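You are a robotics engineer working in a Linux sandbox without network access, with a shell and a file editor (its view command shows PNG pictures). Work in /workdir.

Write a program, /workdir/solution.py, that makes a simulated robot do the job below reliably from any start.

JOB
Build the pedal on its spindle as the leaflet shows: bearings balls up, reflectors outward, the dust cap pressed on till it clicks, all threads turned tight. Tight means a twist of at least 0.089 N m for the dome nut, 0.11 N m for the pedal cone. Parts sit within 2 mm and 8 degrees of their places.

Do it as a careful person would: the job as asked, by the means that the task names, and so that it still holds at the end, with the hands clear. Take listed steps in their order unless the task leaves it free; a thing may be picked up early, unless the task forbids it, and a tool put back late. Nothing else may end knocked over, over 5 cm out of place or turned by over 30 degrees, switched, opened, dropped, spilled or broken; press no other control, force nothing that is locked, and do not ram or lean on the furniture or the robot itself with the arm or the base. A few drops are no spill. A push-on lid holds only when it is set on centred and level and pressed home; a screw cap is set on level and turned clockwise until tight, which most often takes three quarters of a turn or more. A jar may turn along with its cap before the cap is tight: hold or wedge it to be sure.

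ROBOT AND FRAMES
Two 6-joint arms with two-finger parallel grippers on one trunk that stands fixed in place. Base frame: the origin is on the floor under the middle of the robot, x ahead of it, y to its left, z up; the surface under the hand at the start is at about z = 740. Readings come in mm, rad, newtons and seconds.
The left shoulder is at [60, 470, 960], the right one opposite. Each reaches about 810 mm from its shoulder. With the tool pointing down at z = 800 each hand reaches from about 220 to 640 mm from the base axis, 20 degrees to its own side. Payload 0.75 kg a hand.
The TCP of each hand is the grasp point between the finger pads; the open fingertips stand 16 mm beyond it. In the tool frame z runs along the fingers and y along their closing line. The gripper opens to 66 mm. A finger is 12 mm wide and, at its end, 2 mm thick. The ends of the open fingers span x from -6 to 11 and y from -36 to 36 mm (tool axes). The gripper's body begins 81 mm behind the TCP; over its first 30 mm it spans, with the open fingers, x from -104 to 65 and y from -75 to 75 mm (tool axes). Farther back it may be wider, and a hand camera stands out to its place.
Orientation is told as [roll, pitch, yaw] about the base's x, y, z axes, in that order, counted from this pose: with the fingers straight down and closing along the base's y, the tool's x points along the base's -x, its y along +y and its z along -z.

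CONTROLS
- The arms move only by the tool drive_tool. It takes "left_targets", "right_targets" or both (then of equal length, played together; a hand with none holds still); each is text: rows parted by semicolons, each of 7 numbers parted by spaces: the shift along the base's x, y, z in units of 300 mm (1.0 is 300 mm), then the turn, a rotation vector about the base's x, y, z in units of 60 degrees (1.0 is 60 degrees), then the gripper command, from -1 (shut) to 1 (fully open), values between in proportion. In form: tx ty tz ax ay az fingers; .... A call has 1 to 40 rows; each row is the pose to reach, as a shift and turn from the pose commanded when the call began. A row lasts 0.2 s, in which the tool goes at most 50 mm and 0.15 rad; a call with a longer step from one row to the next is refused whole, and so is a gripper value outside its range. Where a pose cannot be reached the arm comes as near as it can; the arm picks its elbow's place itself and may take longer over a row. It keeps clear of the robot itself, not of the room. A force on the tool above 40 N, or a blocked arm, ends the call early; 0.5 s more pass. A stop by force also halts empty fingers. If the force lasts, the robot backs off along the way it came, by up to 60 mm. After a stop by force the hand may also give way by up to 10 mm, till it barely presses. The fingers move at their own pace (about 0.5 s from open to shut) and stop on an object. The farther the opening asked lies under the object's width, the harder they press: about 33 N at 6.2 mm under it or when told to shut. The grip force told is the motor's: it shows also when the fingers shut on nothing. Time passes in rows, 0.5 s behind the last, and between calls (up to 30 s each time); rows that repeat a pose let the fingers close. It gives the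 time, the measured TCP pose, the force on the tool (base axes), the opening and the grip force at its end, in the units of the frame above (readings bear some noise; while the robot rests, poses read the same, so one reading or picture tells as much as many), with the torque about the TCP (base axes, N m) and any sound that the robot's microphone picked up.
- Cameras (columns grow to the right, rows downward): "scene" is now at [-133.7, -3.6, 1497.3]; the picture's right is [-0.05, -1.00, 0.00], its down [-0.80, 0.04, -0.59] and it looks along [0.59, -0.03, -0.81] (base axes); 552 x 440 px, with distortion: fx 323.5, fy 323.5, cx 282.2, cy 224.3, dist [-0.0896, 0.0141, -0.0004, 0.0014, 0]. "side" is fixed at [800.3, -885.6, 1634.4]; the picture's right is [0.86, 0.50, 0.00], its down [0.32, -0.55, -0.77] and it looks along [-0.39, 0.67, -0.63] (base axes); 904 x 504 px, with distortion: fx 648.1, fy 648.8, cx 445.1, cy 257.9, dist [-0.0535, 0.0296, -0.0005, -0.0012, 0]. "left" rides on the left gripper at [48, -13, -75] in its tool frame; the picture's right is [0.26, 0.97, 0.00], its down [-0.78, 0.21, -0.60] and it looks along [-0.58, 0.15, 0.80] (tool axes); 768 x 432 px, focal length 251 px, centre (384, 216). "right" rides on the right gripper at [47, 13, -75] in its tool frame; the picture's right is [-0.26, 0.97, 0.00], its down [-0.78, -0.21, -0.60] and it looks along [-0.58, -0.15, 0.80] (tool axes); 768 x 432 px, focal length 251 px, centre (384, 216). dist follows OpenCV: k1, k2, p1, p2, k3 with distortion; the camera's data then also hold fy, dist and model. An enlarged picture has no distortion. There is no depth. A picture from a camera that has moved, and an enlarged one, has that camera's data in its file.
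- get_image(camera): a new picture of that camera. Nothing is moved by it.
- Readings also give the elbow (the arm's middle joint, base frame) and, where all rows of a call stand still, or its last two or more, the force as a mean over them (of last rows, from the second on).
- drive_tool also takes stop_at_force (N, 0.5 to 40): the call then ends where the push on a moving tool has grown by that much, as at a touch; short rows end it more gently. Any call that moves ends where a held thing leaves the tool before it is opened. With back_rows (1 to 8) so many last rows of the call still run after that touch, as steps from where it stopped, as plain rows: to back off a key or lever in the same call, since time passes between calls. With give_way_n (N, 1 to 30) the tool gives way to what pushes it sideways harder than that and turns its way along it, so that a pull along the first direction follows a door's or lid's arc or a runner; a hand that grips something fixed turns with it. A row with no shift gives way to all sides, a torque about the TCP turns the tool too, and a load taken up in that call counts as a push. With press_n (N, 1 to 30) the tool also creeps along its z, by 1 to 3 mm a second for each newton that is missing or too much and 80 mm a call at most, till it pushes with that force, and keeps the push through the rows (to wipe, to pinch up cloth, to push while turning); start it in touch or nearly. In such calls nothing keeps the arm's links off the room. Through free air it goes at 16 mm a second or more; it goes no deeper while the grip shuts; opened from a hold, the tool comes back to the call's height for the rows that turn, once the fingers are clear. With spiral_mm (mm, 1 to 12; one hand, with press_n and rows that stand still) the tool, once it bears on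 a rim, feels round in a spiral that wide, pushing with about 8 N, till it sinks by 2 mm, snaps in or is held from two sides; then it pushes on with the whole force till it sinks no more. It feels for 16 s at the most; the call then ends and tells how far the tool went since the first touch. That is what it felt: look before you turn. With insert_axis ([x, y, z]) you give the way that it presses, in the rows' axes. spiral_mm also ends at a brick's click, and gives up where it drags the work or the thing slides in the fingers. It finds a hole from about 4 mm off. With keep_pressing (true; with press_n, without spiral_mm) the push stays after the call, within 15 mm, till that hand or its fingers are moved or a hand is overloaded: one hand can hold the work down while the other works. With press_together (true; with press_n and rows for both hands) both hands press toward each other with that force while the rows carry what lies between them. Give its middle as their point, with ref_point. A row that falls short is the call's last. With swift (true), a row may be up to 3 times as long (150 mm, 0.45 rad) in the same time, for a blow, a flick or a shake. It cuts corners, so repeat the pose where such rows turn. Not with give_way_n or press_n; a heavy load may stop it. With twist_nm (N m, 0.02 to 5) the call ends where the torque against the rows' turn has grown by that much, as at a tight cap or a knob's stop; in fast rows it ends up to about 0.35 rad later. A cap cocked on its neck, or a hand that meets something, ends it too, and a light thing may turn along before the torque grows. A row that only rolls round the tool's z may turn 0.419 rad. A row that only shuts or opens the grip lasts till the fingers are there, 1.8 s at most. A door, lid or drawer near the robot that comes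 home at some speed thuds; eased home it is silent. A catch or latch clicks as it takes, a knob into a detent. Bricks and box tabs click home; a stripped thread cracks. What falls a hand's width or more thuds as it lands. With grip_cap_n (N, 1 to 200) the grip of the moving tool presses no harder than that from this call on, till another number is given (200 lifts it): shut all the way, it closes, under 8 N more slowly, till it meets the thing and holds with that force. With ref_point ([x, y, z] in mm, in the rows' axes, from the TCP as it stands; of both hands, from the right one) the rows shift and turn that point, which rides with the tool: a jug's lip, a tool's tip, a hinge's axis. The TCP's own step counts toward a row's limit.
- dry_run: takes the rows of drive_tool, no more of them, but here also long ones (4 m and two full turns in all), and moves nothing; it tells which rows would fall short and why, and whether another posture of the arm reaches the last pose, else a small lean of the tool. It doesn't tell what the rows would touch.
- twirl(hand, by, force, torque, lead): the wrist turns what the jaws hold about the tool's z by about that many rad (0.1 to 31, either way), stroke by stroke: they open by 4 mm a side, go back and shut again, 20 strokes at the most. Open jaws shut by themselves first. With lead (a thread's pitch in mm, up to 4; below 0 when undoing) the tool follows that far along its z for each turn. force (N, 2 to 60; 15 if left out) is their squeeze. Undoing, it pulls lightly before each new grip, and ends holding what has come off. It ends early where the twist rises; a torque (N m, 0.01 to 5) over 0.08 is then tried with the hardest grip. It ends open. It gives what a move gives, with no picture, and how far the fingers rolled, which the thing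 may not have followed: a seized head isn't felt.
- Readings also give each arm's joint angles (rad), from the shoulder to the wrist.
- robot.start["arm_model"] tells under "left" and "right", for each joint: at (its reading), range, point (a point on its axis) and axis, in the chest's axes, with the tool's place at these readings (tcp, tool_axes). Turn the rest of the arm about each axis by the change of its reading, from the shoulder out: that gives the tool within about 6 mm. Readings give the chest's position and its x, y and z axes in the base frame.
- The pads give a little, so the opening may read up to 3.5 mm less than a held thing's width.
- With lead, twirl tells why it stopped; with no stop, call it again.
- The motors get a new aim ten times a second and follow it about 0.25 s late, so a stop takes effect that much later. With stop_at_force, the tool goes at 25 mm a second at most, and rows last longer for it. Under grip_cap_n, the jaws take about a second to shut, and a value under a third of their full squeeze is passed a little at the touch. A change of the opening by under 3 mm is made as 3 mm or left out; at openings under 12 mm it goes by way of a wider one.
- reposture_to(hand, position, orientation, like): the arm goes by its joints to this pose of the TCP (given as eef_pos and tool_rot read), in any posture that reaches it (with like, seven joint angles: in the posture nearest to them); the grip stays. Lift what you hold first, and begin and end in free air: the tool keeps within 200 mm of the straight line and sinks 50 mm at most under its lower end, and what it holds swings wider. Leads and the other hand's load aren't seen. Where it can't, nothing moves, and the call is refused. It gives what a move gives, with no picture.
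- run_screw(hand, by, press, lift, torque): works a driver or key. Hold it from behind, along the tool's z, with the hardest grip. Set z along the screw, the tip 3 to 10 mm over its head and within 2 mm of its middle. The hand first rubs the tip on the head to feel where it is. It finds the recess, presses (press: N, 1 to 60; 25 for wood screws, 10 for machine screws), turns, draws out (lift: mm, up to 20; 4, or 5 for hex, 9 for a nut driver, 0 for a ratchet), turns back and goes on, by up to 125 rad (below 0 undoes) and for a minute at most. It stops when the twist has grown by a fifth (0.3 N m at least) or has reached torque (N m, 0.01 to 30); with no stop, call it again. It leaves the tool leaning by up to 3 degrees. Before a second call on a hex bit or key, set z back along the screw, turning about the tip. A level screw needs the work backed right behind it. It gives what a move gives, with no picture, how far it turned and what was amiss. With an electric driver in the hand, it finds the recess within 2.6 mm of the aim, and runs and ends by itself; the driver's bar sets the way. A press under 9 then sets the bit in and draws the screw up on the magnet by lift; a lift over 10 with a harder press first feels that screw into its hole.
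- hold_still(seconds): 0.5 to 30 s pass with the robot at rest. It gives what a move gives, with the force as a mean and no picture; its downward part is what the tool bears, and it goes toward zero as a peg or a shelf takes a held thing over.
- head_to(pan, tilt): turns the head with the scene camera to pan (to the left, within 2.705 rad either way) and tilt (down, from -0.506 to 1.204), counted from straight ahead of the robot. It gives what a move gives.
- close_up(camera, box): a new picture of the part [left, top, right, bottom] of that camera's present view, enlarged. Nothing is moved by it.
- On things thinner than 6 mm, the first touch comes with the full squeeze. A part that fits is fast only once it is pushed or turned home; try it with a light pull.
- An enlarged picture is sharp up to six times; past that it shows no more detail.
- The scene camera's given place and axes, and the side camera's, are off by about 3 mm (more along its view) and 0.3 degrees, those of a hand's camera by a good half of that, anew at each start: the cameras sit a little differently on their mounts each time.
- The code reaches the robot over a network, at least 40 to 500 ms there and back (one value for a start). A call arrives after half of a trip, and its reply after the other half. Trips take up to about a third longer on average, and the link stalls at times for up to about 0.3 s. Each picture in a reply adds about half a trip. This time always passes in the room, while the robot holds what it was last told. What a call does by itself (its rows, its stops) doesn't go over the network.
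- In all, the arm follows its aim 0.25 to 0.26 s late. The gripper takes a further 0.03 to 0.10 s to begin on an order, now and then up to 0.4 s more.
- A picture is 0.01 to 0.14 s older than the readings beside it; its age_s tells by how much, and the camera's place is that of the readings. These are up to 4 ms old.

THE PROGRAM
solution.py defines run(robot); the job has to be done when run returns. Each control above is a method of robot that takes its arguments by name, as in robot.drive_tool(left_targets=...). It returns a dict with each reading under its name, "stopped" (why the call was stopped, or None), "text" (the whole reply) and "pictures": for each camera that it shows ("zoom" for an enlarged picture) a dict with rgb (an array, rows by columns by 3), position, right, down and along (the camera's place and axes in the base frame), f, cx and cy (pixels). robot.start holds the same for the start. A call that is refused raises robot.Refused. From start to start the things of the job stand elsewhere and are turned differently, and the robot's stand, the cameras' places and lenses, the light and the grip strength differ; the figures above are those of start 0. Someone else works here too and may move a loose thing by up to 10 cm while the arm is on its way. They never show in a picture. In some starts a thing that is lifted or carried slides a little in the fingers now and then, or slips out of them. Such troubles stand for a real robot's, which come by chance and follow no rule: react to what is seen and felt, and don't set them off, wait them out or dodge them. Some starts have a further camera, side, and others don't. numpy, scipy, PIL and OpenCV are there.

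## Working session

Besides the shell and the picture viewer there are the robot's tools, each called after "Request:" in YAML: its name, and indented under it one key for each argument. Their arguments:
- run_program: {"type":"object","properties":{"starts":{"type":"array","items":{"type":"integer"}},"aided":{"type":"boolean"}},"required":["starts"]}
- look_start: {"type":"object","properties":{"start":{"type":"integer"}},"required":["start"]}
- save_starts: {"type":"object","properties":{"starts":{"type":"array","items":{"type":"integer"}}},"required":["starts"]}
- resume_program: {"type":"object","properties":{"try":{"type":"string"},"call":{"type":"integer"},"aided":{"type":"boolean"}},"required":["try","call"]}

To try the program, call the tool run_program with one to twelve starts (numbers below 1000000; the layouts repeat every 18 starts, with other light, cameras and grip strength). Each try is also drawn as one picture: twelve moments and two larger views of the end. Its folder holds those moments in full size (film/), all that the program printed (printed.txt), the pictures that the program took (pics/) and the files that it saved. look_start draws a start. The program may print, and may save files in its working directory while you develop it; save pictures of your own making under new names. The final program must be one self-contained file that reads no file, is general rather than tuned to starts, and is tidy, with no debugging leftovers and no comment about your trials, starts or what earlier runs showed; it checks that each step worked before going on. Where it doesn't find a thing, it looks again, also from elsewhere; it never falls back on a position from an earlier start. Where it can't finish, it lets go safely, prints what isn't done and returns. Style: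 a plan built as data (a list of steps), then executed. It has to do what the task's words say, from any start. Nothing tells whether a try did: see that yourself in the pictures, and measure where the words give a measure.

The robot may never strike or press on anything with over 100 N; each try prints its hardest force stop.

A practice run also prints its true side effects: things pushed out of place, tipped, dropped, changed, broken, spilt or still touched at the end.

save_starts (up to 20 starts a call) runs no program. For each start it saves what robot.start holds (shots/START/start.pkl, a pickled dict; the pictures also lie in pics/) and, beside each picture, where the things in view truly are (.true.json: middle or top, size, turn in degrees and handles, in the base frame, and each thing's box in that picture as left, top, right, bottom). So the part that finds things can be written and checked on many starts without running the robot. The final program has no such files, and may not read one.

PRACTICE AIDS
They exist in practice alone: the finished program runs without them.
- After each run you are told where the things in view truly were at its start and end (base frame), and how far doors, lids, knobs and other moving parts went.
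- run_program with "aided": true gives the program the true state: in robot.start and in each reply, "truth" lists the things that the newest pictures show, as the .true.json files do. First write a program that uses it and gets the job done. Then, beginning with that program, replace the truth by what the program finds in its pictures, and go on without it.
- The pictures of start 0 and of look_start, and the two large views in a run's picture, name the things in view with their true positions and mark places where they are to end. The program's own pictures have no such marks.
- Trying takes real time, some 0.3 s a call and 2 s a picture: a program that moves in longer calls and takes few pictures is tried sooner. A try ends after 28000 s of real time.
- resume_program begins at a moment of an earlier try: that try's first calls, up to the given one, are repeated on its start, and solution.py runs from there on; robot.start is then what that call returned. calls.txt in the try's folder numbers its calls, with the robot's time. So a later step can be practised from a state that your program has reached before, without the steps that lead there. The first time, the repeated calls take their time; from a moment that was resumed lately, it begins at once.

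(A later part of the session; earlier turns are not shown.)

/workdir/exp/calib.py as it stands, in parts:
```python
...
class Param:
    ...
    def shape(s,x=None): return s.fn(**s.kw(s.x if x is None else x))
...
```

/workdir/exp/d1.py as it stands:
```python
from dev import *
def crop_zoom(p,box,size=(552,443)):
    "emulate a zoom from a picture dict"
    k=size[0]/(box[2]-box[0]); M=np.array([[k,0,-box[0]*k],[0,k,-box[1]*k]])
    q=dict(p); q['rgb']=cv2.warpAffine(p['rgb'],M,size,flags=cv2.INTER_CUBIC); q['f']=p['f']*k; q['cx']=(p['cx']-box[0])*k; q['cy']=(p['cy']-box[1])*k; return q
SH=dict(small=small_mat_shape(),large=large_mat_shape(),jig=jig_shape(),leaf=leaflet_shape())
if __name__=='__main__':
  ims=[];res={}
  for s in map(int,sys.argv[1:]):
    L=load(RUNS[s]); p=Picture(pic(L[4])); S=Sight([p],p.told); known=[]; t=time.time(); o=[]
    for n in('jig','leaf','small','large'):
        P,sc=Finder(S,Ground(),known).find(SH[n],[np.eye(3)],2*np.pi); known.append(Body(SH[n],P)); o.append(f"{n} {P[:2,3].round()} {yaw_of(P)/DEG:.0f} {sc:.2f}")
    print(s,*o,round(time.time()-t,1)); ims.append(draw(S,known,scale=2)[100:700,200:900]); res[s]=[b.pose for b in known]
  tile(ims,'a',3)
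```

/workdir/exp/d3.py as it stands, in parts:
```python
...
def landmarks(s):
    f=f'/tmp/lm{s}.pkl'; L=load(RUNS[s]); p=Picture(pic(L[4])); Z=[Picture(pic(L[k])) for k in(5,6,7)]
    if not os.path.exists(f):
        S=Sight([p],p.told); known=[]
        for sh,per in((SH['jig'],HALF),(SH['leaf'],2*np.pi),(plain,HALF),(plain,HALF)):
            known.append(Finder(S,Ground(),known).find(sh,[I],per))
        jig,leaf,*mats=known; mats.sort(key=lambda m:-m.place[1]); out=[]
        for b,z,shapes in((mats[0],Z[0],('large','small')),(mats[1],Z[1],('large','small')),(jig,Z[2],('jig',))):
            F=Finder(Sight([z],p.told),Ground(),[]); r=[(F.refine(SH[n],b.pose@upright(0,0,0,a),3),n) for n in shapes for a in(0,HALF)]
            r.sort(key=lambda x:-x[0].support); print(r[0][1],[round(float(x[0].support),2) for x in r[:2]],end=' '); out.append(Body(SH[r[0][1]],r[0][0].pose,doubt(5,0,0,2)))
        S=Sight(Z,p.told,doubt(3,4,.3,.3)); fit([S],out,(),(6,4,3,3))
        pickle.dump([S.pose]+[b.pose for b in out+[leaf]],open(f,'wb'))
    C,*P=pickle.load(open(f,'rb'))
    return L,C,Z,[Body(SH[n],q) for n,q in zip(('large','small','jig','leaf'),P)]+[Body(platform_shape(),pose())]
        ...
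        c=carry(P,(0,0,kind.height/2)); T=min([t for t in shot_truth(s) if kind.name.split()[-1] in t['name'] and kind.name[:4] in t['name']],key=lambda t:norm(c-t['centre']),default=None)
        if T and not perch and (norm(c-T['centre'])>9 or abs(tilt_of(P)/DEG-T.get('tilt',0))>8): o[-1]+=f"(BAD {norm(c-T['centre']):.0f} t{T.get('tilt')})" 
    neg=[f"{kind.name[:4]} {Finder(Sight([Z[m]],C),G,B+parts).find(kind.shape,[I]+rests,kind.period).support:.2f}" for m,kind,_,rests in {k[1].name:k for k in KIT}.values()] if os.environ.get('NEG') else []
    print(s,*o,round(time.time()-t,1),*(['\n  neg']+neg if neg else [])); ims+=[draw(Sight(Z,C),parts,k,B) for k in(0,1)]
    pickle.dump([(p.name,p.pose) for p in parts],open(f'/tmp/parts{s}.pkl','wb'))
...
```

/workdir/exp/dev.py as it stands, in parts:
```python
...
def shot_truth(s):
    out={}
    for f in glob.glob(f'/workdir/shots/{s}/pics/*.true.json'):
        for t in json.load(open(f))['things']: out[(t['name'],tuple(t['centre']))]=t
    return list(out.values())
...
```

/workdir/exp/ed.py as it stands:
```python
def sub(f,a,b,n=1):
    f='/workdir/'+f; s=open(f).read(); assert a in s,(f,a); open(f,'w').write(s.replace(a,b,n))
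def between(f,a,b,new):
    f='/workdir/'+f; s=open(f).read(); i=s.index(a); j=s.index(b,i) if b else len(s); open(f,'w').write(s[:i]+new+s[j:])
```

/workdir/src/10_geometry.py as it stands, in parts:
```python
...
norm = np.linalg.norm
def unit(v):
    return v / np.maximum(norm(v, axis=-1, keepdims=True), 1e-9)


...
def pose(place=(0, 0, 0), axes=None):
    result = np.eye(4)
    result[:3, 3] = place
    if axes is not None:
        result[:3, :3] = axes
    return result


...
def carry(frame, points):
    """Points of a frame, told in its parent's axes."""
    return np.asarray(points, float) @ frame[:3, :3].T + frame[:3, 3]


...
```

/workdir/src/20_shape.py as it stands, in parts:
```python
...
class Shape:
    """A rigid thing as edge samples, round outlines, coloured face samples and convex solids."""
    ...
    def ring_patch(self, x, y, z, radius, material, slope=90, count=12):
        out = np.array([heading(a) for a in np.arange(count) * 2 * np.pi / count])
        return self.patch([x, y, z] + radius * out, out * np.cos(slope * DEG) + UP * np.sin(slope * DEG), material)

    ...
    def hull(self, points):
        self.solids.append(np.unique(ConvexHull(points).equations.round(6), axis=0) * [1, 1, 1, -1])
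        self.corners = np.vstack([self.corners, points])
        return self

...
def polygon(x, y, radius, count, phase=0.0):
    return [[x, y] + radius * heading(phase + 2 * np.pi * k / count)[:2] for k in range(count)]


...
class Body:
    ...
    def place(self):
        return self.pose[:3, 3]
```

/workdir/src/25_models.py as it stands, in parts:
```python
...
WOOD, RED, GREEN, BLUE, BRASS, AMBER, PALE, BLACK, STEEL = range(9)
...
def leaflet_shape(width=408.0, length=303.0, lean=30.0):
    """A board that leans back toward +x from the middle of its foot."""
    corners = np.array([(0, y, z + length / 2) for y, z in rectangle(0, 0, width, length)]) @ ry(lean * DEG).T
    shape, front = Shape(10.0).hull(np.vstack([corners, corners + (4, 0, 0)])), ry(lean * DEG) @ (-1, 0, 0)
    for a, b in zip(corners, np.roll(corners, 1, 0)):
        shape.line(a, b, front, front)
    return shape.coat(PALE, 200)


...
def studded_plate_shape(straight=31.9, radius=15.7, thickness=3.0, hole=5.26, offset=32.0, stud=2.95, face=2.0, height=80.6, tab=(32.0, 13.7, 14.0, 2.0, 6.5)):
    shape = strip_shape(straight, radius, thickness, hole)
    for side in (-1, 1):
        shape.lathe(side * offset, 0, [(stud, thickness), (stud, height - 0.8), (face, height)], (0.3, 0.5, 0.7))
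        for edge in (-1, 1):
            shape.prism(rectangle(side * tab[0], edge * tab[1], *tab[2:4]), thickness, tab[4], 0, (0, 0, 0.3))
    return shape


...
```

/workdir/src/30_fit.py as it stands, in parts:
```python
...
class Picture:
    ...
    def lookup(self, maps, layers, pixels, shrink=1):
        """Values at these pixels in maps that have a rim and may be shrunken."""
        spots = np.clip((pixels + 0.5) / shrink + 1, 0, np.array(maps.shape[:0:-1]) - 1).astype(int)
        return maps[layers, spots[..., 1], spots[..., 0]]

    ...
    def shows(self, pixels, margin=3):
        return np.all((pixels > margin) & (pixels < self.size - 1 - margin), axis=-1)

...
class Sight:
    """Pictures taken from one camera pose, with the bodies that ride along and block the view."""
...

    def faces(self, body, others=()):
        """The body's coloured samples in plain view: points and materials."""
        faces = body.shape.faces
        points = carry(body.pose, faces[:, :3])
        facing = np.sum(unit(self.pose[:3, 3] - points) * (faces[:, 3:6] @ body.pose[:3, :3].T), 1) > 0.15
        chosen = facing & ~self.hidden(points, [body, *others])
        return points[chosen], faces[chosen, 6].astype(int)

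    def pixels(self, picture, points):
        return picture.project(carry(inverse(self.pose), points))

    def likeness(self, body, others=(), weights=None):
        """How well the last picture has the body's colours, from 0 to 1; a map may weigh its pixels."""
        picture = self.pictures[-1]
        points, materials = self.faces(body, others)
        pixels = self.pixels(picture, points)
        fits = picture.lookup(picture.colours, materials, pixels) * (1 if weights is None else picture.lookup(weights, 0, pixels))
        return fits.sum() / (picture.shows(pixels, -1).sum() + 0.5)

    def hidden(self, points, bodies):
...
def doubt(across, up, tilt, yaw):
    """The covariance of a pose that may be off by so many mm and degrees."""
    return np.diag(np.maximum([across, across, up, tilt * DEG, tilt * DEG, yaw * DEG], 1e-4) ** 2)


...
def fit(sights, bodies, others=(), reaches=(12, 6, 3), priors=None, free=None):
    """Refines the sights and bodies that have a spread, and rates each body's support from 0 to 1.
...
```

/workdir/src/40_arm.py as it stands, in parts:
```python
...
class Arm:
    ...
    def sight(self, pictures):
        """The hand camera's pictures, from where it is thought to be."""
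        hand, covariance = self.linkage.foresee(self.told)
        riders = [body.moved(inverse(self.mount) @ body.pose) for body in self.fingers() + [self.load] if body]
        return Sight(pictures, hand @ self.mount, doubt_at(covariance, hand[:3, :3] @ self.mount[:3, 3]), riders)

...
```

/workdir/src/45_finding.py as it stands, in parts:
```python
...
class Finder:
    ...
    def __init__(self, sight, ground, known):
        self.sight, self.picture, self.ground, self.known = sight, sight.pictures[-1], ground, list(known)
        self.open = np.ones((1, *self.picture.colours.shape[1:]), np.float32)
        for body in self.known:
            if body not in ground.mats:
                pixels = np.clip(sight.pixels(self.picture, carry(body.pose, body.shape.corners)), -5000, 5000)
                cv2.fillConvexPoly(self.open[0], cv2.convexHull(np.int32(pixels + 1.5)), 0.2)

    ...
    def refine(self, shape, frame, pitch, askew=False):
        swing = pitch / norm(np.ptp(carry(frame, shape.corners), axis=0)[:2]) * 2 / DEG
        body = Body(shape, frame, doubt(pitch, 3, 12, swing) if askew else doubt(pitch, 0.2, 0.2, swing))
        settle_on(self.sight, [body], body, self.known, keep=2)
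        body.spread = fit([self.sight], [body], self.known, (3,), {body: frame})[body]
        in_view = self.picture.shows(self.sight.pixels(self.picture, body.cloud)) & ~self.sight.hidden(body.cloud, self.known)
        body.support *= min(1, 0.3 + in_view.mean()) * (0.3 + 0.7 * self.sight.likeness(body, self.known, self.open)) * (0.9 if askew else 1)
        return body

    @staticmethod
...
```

```bash
cd /workdir/exp && python - <<'E'
from ed import *
sub('src/45_finding.py','cv2.convexHull(np.int32(pixels + 1.5)), 0.2)','cv2.convexHull(np.int32(1.03 * pixels - 0.03 * pixels.mean(0) + 1.5)), 0.2)')
sub('exp/d3.py',"S=Sight(Z,p.told,doubt(3,4,.3,.3)); fit([S],out,(),(6,4,3,3))","leaf.spread=doubt(5,0,0,2); S=Sight(Z+[p],p.told,doubt(3,4,.3,.3)); fit([S],out+[leaf],(),(6,4,3,3))")
sub('exp/d3.py',"norm(c-T['centre'])>9 or","norm(c-T['centre'])>14 or")
sub('exp/d3.py',"print(s,*o,","print(s,B[2].place[:2]-[t for t in shot_truth(s) if 'spindle' in t['name']][0]['centre'][:2],*o,")
E
rm /tmp/lm*; export OPENBLAS_NUM_THREADS=1; python d3.py a 0 1 3 4 6 8 10 12 13 14 16 > /tmp/o1 2>&1 & NEG=1 python d3.py b 2 5 7 9 11 15 17 > /tmp/o2 2>&1; wait; cat /tmp/o1 /tmp/o2 | sed 's/.*jig \[[^]]*\]//'
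```

```text
 0 [1.13 1.65] re62 re66 se87 tr77 tr67 du68 ou80 be69 be63 do59 do58 wa86 wa86 st63 ba62 co62 29.7
 1 [ 8.26 -4.02] re66 re67 se86 tr76 tr76 du70 ou78 be47 be48 do62 do57/7 wa86 wa85 st67/6 ba68 co82 27.6
 3 [-5.1   0.77] re66 re68 se85 tr74 tr72 du68 ou78 be52 be44 do62 do61 wa83 wa84 st60 ba87 co69 27.7
 4 [2.61 3.19] re67 re67 se86 tr78 tr77 du71 ou80 be51 be45 do58 do55/5 wa86 wa86 st66/6 ba83 co67/42 31.6
 6 [ 7.37 -2.71] re65 re65 se86 tr80 tr78 du66 ou80 be65 be59 do59 do56 wa85 wa83 st58 ba72 co72/90(BAD 334 t35) 31.1
 8 [-2.73  0.43] re66 re69 se85 tr72 tr64 du71 ou79 be50 be46 do60 do59 wa86 wa85 st68/8 ba88 co75 29.4
 10 [-2.82 10.64] re65 re66 se87 tr76 tr76 du72 ou80 be61 be52 do63 do57 wa86 wa85 st64/11 ba67 co57 31.3
 12 [-0.5  -1.51] re62 re65 se87 tr74 tr69 du69 ou79 be69 be56 do60 do60 wa85 wa85 st61 ba85 co81 31.7
 13 [ 0.71 -9.2 ] re65 re67 se86 tr69 tr61 du73 ou79 be58 be49 do62 do59 wa86 wa85 st64/8 ba67 co78(BAD 10 t180) 29.8
 14 [-2.52 -2.97] re67 re67 se85 tr74 tr71 du73 ou76 be54 be49 do63 do56/4 wa85 wa84 st65/11 ba71 co77 27.1
 16 [-1.94  3.25] re67 re66 se87 tr74 tr70 du70 ou82 be57 be52 do59 do59 wa86 wa86 st64 ba80 co64 27.9
 2 [ 2.31 11.31] re64 re66 se84 tr80 tr77 du67 ou76 be52 be40 do60 do60 wa85 wa85 st59/15(BAD 14 t18) ba76 co74/90(BAD 357 t90) 47.6 
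  neg refl 0.56 seal 0.19 trea 0.00 dust 0.28 oute 0.19 bear 0.41 dome 0.43 wash 0.28 stud 0.15 barr 0.15 cone 0.57
 5 [-3.44  0.23] re67 re67 se85 tr76 tr75 du64 ou74 be55 be51 do61 do60 wa85 wa84 st66/7 ba78 co49/90 46.9 
  neg refl 0.35 seal 0.14 trea 0.00 dust 0.16 oute 0.30 bear 0.31 dome 0.40 wash 0.23 stud 0.20 barr 0.15 cone 0.22
 7 [1.07 0.22] re69 re68 se85 tr74 tr69 du70 ou76 be50 be45 do59 do59 wa85 wa83 st62/99 ba86 co73/90(BAD 234 t30) 47.2 
  neg refl 0.42 seal 0.13 trea 0.00 dust 0.31 oute 0.19 bear 0.45 dome 0.35 wash 0.48 stud 0.14 barr 0.14 cone 0.62
 9 [0.94 2.41] re72 re70 se85 tr78 tr77 du60 ou76 be44 be40 do61 do59 wa85 wa85 st64/12 ba74 co63/49 44.0 
  neg refl 0.45 seal 0.15 trea 0.00 dust 0.17 oute 0.39 bear 0.41 dome 0.36 wash 0.30 stud 0.28 barr 0.22 cone 0.30
 11 [3.31 2.19] re66 re67 se85 tr75 tr70 du71 ou79 be64 be47 do62 do56 wa86 wa86 st66 ba71 co62/42 48.8 
  neg refl 0.52 seal 0.19 trea 0.00 dust 0.18 oute 0.18 bear 0.37 dome 0.36 wash 0.18 stud 0.27 barr 0.33 cone 0.17
 15 [-0.01 -0.32] re66 re64 se87 tr77 tr68 du69 ou78 be63 be54 do60 do59 wa86 wa86 st33/81(BAD 158 t100) ba86 co64 47.8 
  neg refl 0.49 seal 0.00 trea 0.00 dust 0.18 oute 0.23 bear 0.35 dome 0.34 wash 0.17 stud 0.28 barr 0.49 cone 0.22
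 17 [-1.39 -6.76] re65 re68 se85 tr79 tr70 du66 ou78 be44 be39 do60 do55 wa85 wa83 st62 ba58 co65 44.9 
  neg refl 0.33 seal 0.13 trea 0.00 dust 0.18 oute 0.32 bear 0.40 dome 0.39 wash 0.20 stud 0.21 barr 0.19 cone 0.20
```

```bash
cd /workdir/exp && python - <<'E'
from ed import *
between('src/30_fit.py','    def faces(','    def pixels(','''    def faces(self, body, others=()):
        """The body's coloured samples in plain view, but for steel that mirrors the table: points and materials."""
        faces = body.shape.faces
        points, normals, materials = carry(body.pose, faces[:, :3]), faces[:, 3:6] @ body.pose[:3, :3].T, faces[:, 6].astype(int)
        rays = unit(self.pose[:3, 3] - points)
        facing = np.sum(rays * normals, 1)
        mirrors = (materials == STEEL) & (2 * facing * normals[:, 2] < rays[:, 2])
        chosen = (facing > 0.15) & ~mirrors & ~self.hidden(points, [body, *others])
        return points[chosen], materials[chosen]

''')
sub('src/25_models.py','''(face, height)], (0.3, 0.5, 0.7))
''','''(face, height)], (0.3, 0.5, 0.7))
        for z in (20, 45, 70):
            shape.ring_patch(side * offset, 0, z, stud, STEEL, 0, 8)
''')
sub('src/25_models.py',"Shape(10.0).hull(np.vstack([corners, corners + (4, 0, 0)])), ry","Shape(10.0).hull(np.vstack([corners, corners * (1, 1.07, 1) + (4, 0, 0)])), ry")
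sub('src/45_finding.py','''        in_view = self.picture.shows(self.sight.pixels(self.picture, body.cloud)) & ~self.sight.hidden(body.cloud, self.known)
        body.support *= min(1, 0.3 + in_view.mean()) * (0.3 + 0.7 * self.sight.likeness(body, self.known, self.open)) * (0.9 if askew else 1)
        return body
''','''        body.support *= self.credit(body) * (0.9 if askew else 1)
        return body

    def credit(self, body):
        """Near 1 if the body is in view, has its colours and stands out against the table or a mat."""
        picture, pixels = self.picture, self.sight.pixels(self.picture, body.cloud)
        in_view = np.mean(picture.shows(pixels) & ~self.sight.hidden(body.cloud, self.known))
        ways = np.array(polygon(0, 0, 1, 24))
        rim = pixels[np.argmax(ways @ pixels.T, 1)] + 4 * ways
        rim = np.vstack([rim, (rim + np.roll(rim, 1, 0)) / 2])
        bare = picture.lookup(picture.colours, WOOD, rim) + picture.lookup(picture.colours, RED, rim)
        apart = np.maximum(bare, 0.7 - picture.lookup(self.open, 0, rim)).mean()
        return min(1, 0.3 + in_view) * min(1, 0.35 + apart) * (0.3 + 0.7 * self.sight.likeness(body, self.known, self.open))
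''')
sub('src/45_finding.py','1.03 * pixels - 0.03 * pixels.mean(0) + 1.5','pixels + 1.5')
E
export OPENBLAS_NUM_THREADS=1; python d3.py a 0 1 3 4 6 8 10 12 13 14 16 > /tmp/o1 2>&1 & NEG=1 python d3.py b 2 5 7 9 11 15 17 > /tmp/o2 2>&1; wait; cat /tmp/o1 /tmp/o2 | sed 's/.*jig \[[^]]*\]//'
```

```text
0 [1.13 1.65] re62 re66 se87 tr77 tr67 du68 ou83 be69 be63 do59 do58 wa86 wa86 st62 ba62 co83 31.4
1 [ 8.26 -4.02] re66 re67 se86 tr76 tr76 du70 ou81 be47 be48 do62 do57/7 wa86 wa85 st68/6 ba68 co84 28.2
3 [-5.1   0.77] re66 re68 se85 tr74 tr72 du68 ou82 be52 be44 do62 do61 wa83 wa84 st61 ba87 co78 27.8
4 [2.61 3.19] re65 re67 se86 tr78 tr77 du71 ou84 be51 be45 do58 do55/5 wa86 wa86 st66/6 ba83 co69/42 30.5
6 [ 7.37 -2.71] re65 re65 se86 tr80 tr78 du66 ou83 be65 be59 do59 do56 wa85 wa83 st62 ba72 co79/38 29.5
8 [-2.73  0.43] re66 re69 se85 tr72 tr65 du71 ou83 be50 be46 do60 do59 wa86 wa85 st70/8 ba88 co79 30.3
10 [-2.82 10.64] re65 re66 se87 tr76 tr76 du72 ou82 be61 be52 do63 do57 wa86 wa85 st66/11 ba67 co82 31.5
12 [-0.5  -1.51] re62 re65 se87 tr74 tr69 du69 ou83 be69 be56 do60 do60 wa85 wa85 st63 ba85 co84 32.6
13 [ 0.71 -9.2 ] re65 re67 se86 tr69 tr61 du73 ou82 be58 be49 do62 do59 wa86 wa85 st66/8 ba71 co82(BAD 10 t180) 31.4
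14 [-2.52 -2.97] re67 re67 se85 tr74 tr71 du73 ou81 be54 be49 do63 do56/4 wa85 wa84 st68/11 ba71 co82 31.2
16 [-1.94  3.25] re67 re66 se87 tr74 tr70 du70 ou84 be57 be52 do59 do59 wa86 wa86 st66 ba80 co82 29.6
2 [ 2.31 11.31] re64 re66 se84 tr80 tr77 du67 ou81 be52 be40 do60 do60 wa85 wa85 st59/15(BAD 14 t18) ba76 co60/90 49.8 
  neg refl 0.31 seal 0.13 trea 0.00 dust 0.17 oute 0.19 bear 0.27 dome 0.40 wash 0.34 stud 0.28 barr 0.19 cone 0.17
5 [-3.44  0.23] re67 re67 se85 tr76 tr75 du64 ou79 be55 be51 do61 do60 wa85 wa84 st68/7 ba78 co49/90(BAD 15 t90) 45.5 
  neg refl 0.22 seal 0.14 trea 0.00 dust 0.16 oute 0.55 bear 0.25 dome 0.33 wash 0.23 stud 0.30 barr 0.18 cone 0.15
7 [1.07 0.22] re69 re68 se85 tr74 tr69 du70 ou82 be50 be45 do59 do59 wa85 wa83 st68/99 ba86 co59/34 50.9 
  neg refl 0.27 seal 0.13 trea 0.00 dust 0.15 oute 0.21 bear 0.28 dome 0.30 wash 0.29 stud 0.26 barr 0.16 cone 0.15
9 [0.94 2.41] re72 re70 se85 tr78 tr77 du60 ou80 be44 be40 do61 do59 wa85 wa85 st64/12 ba74 co50/64(BAD 20 t43) 46.5 
  neg refl 0.25 seal 0.14 trea 0.00 dust 0.17 oute 0.36 bear 0.27 dome 0.30 wash 0.25 stud 0.35 barr 0.15 cone 0.26
11 [3.31 2.19] re66 re67 se85 tr75 tr70 du71 ou83 be64 be47 do62 do56 wa86 wa86 st67 ba71 co37/90(BAD 5 t42) 53.5 
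  neg refl 0.29 seal 0.19 trea 0.00 dust 0.18 oute 0.21 bear 0.29 dome 0.30 wash 0.28 stud 0.30 barr 0.23 cone 0.15
15 [-0.01 -0.32] re66 re64 se87 tr76 tr68 du69 ou83 be63 be54 do60 do59 wa86 wa86 st42/105 ba86 co83 48.2 
  neg refl 0.33 seal 0.00 trea 0.00 dust 0.18 oute 0.26 bear 0.30 dome 0.30 wash 0.15 stud 0.33 barr 0.41 cone 0.15
17 [-1.39 -6.76] re65 re68 se85 tr79 tr70 du66 ou81 be44 be39 do60 do55 wa85 wa83 st63 ba58 co81 48.2 
  neg refl 0.20 seal 0.12 trea 0.00 dust 0.17 oute 0.29 bear 0.32 dome 0.33 wash 0.20 stud 0.31 barr 0.19 cone 0.00
```

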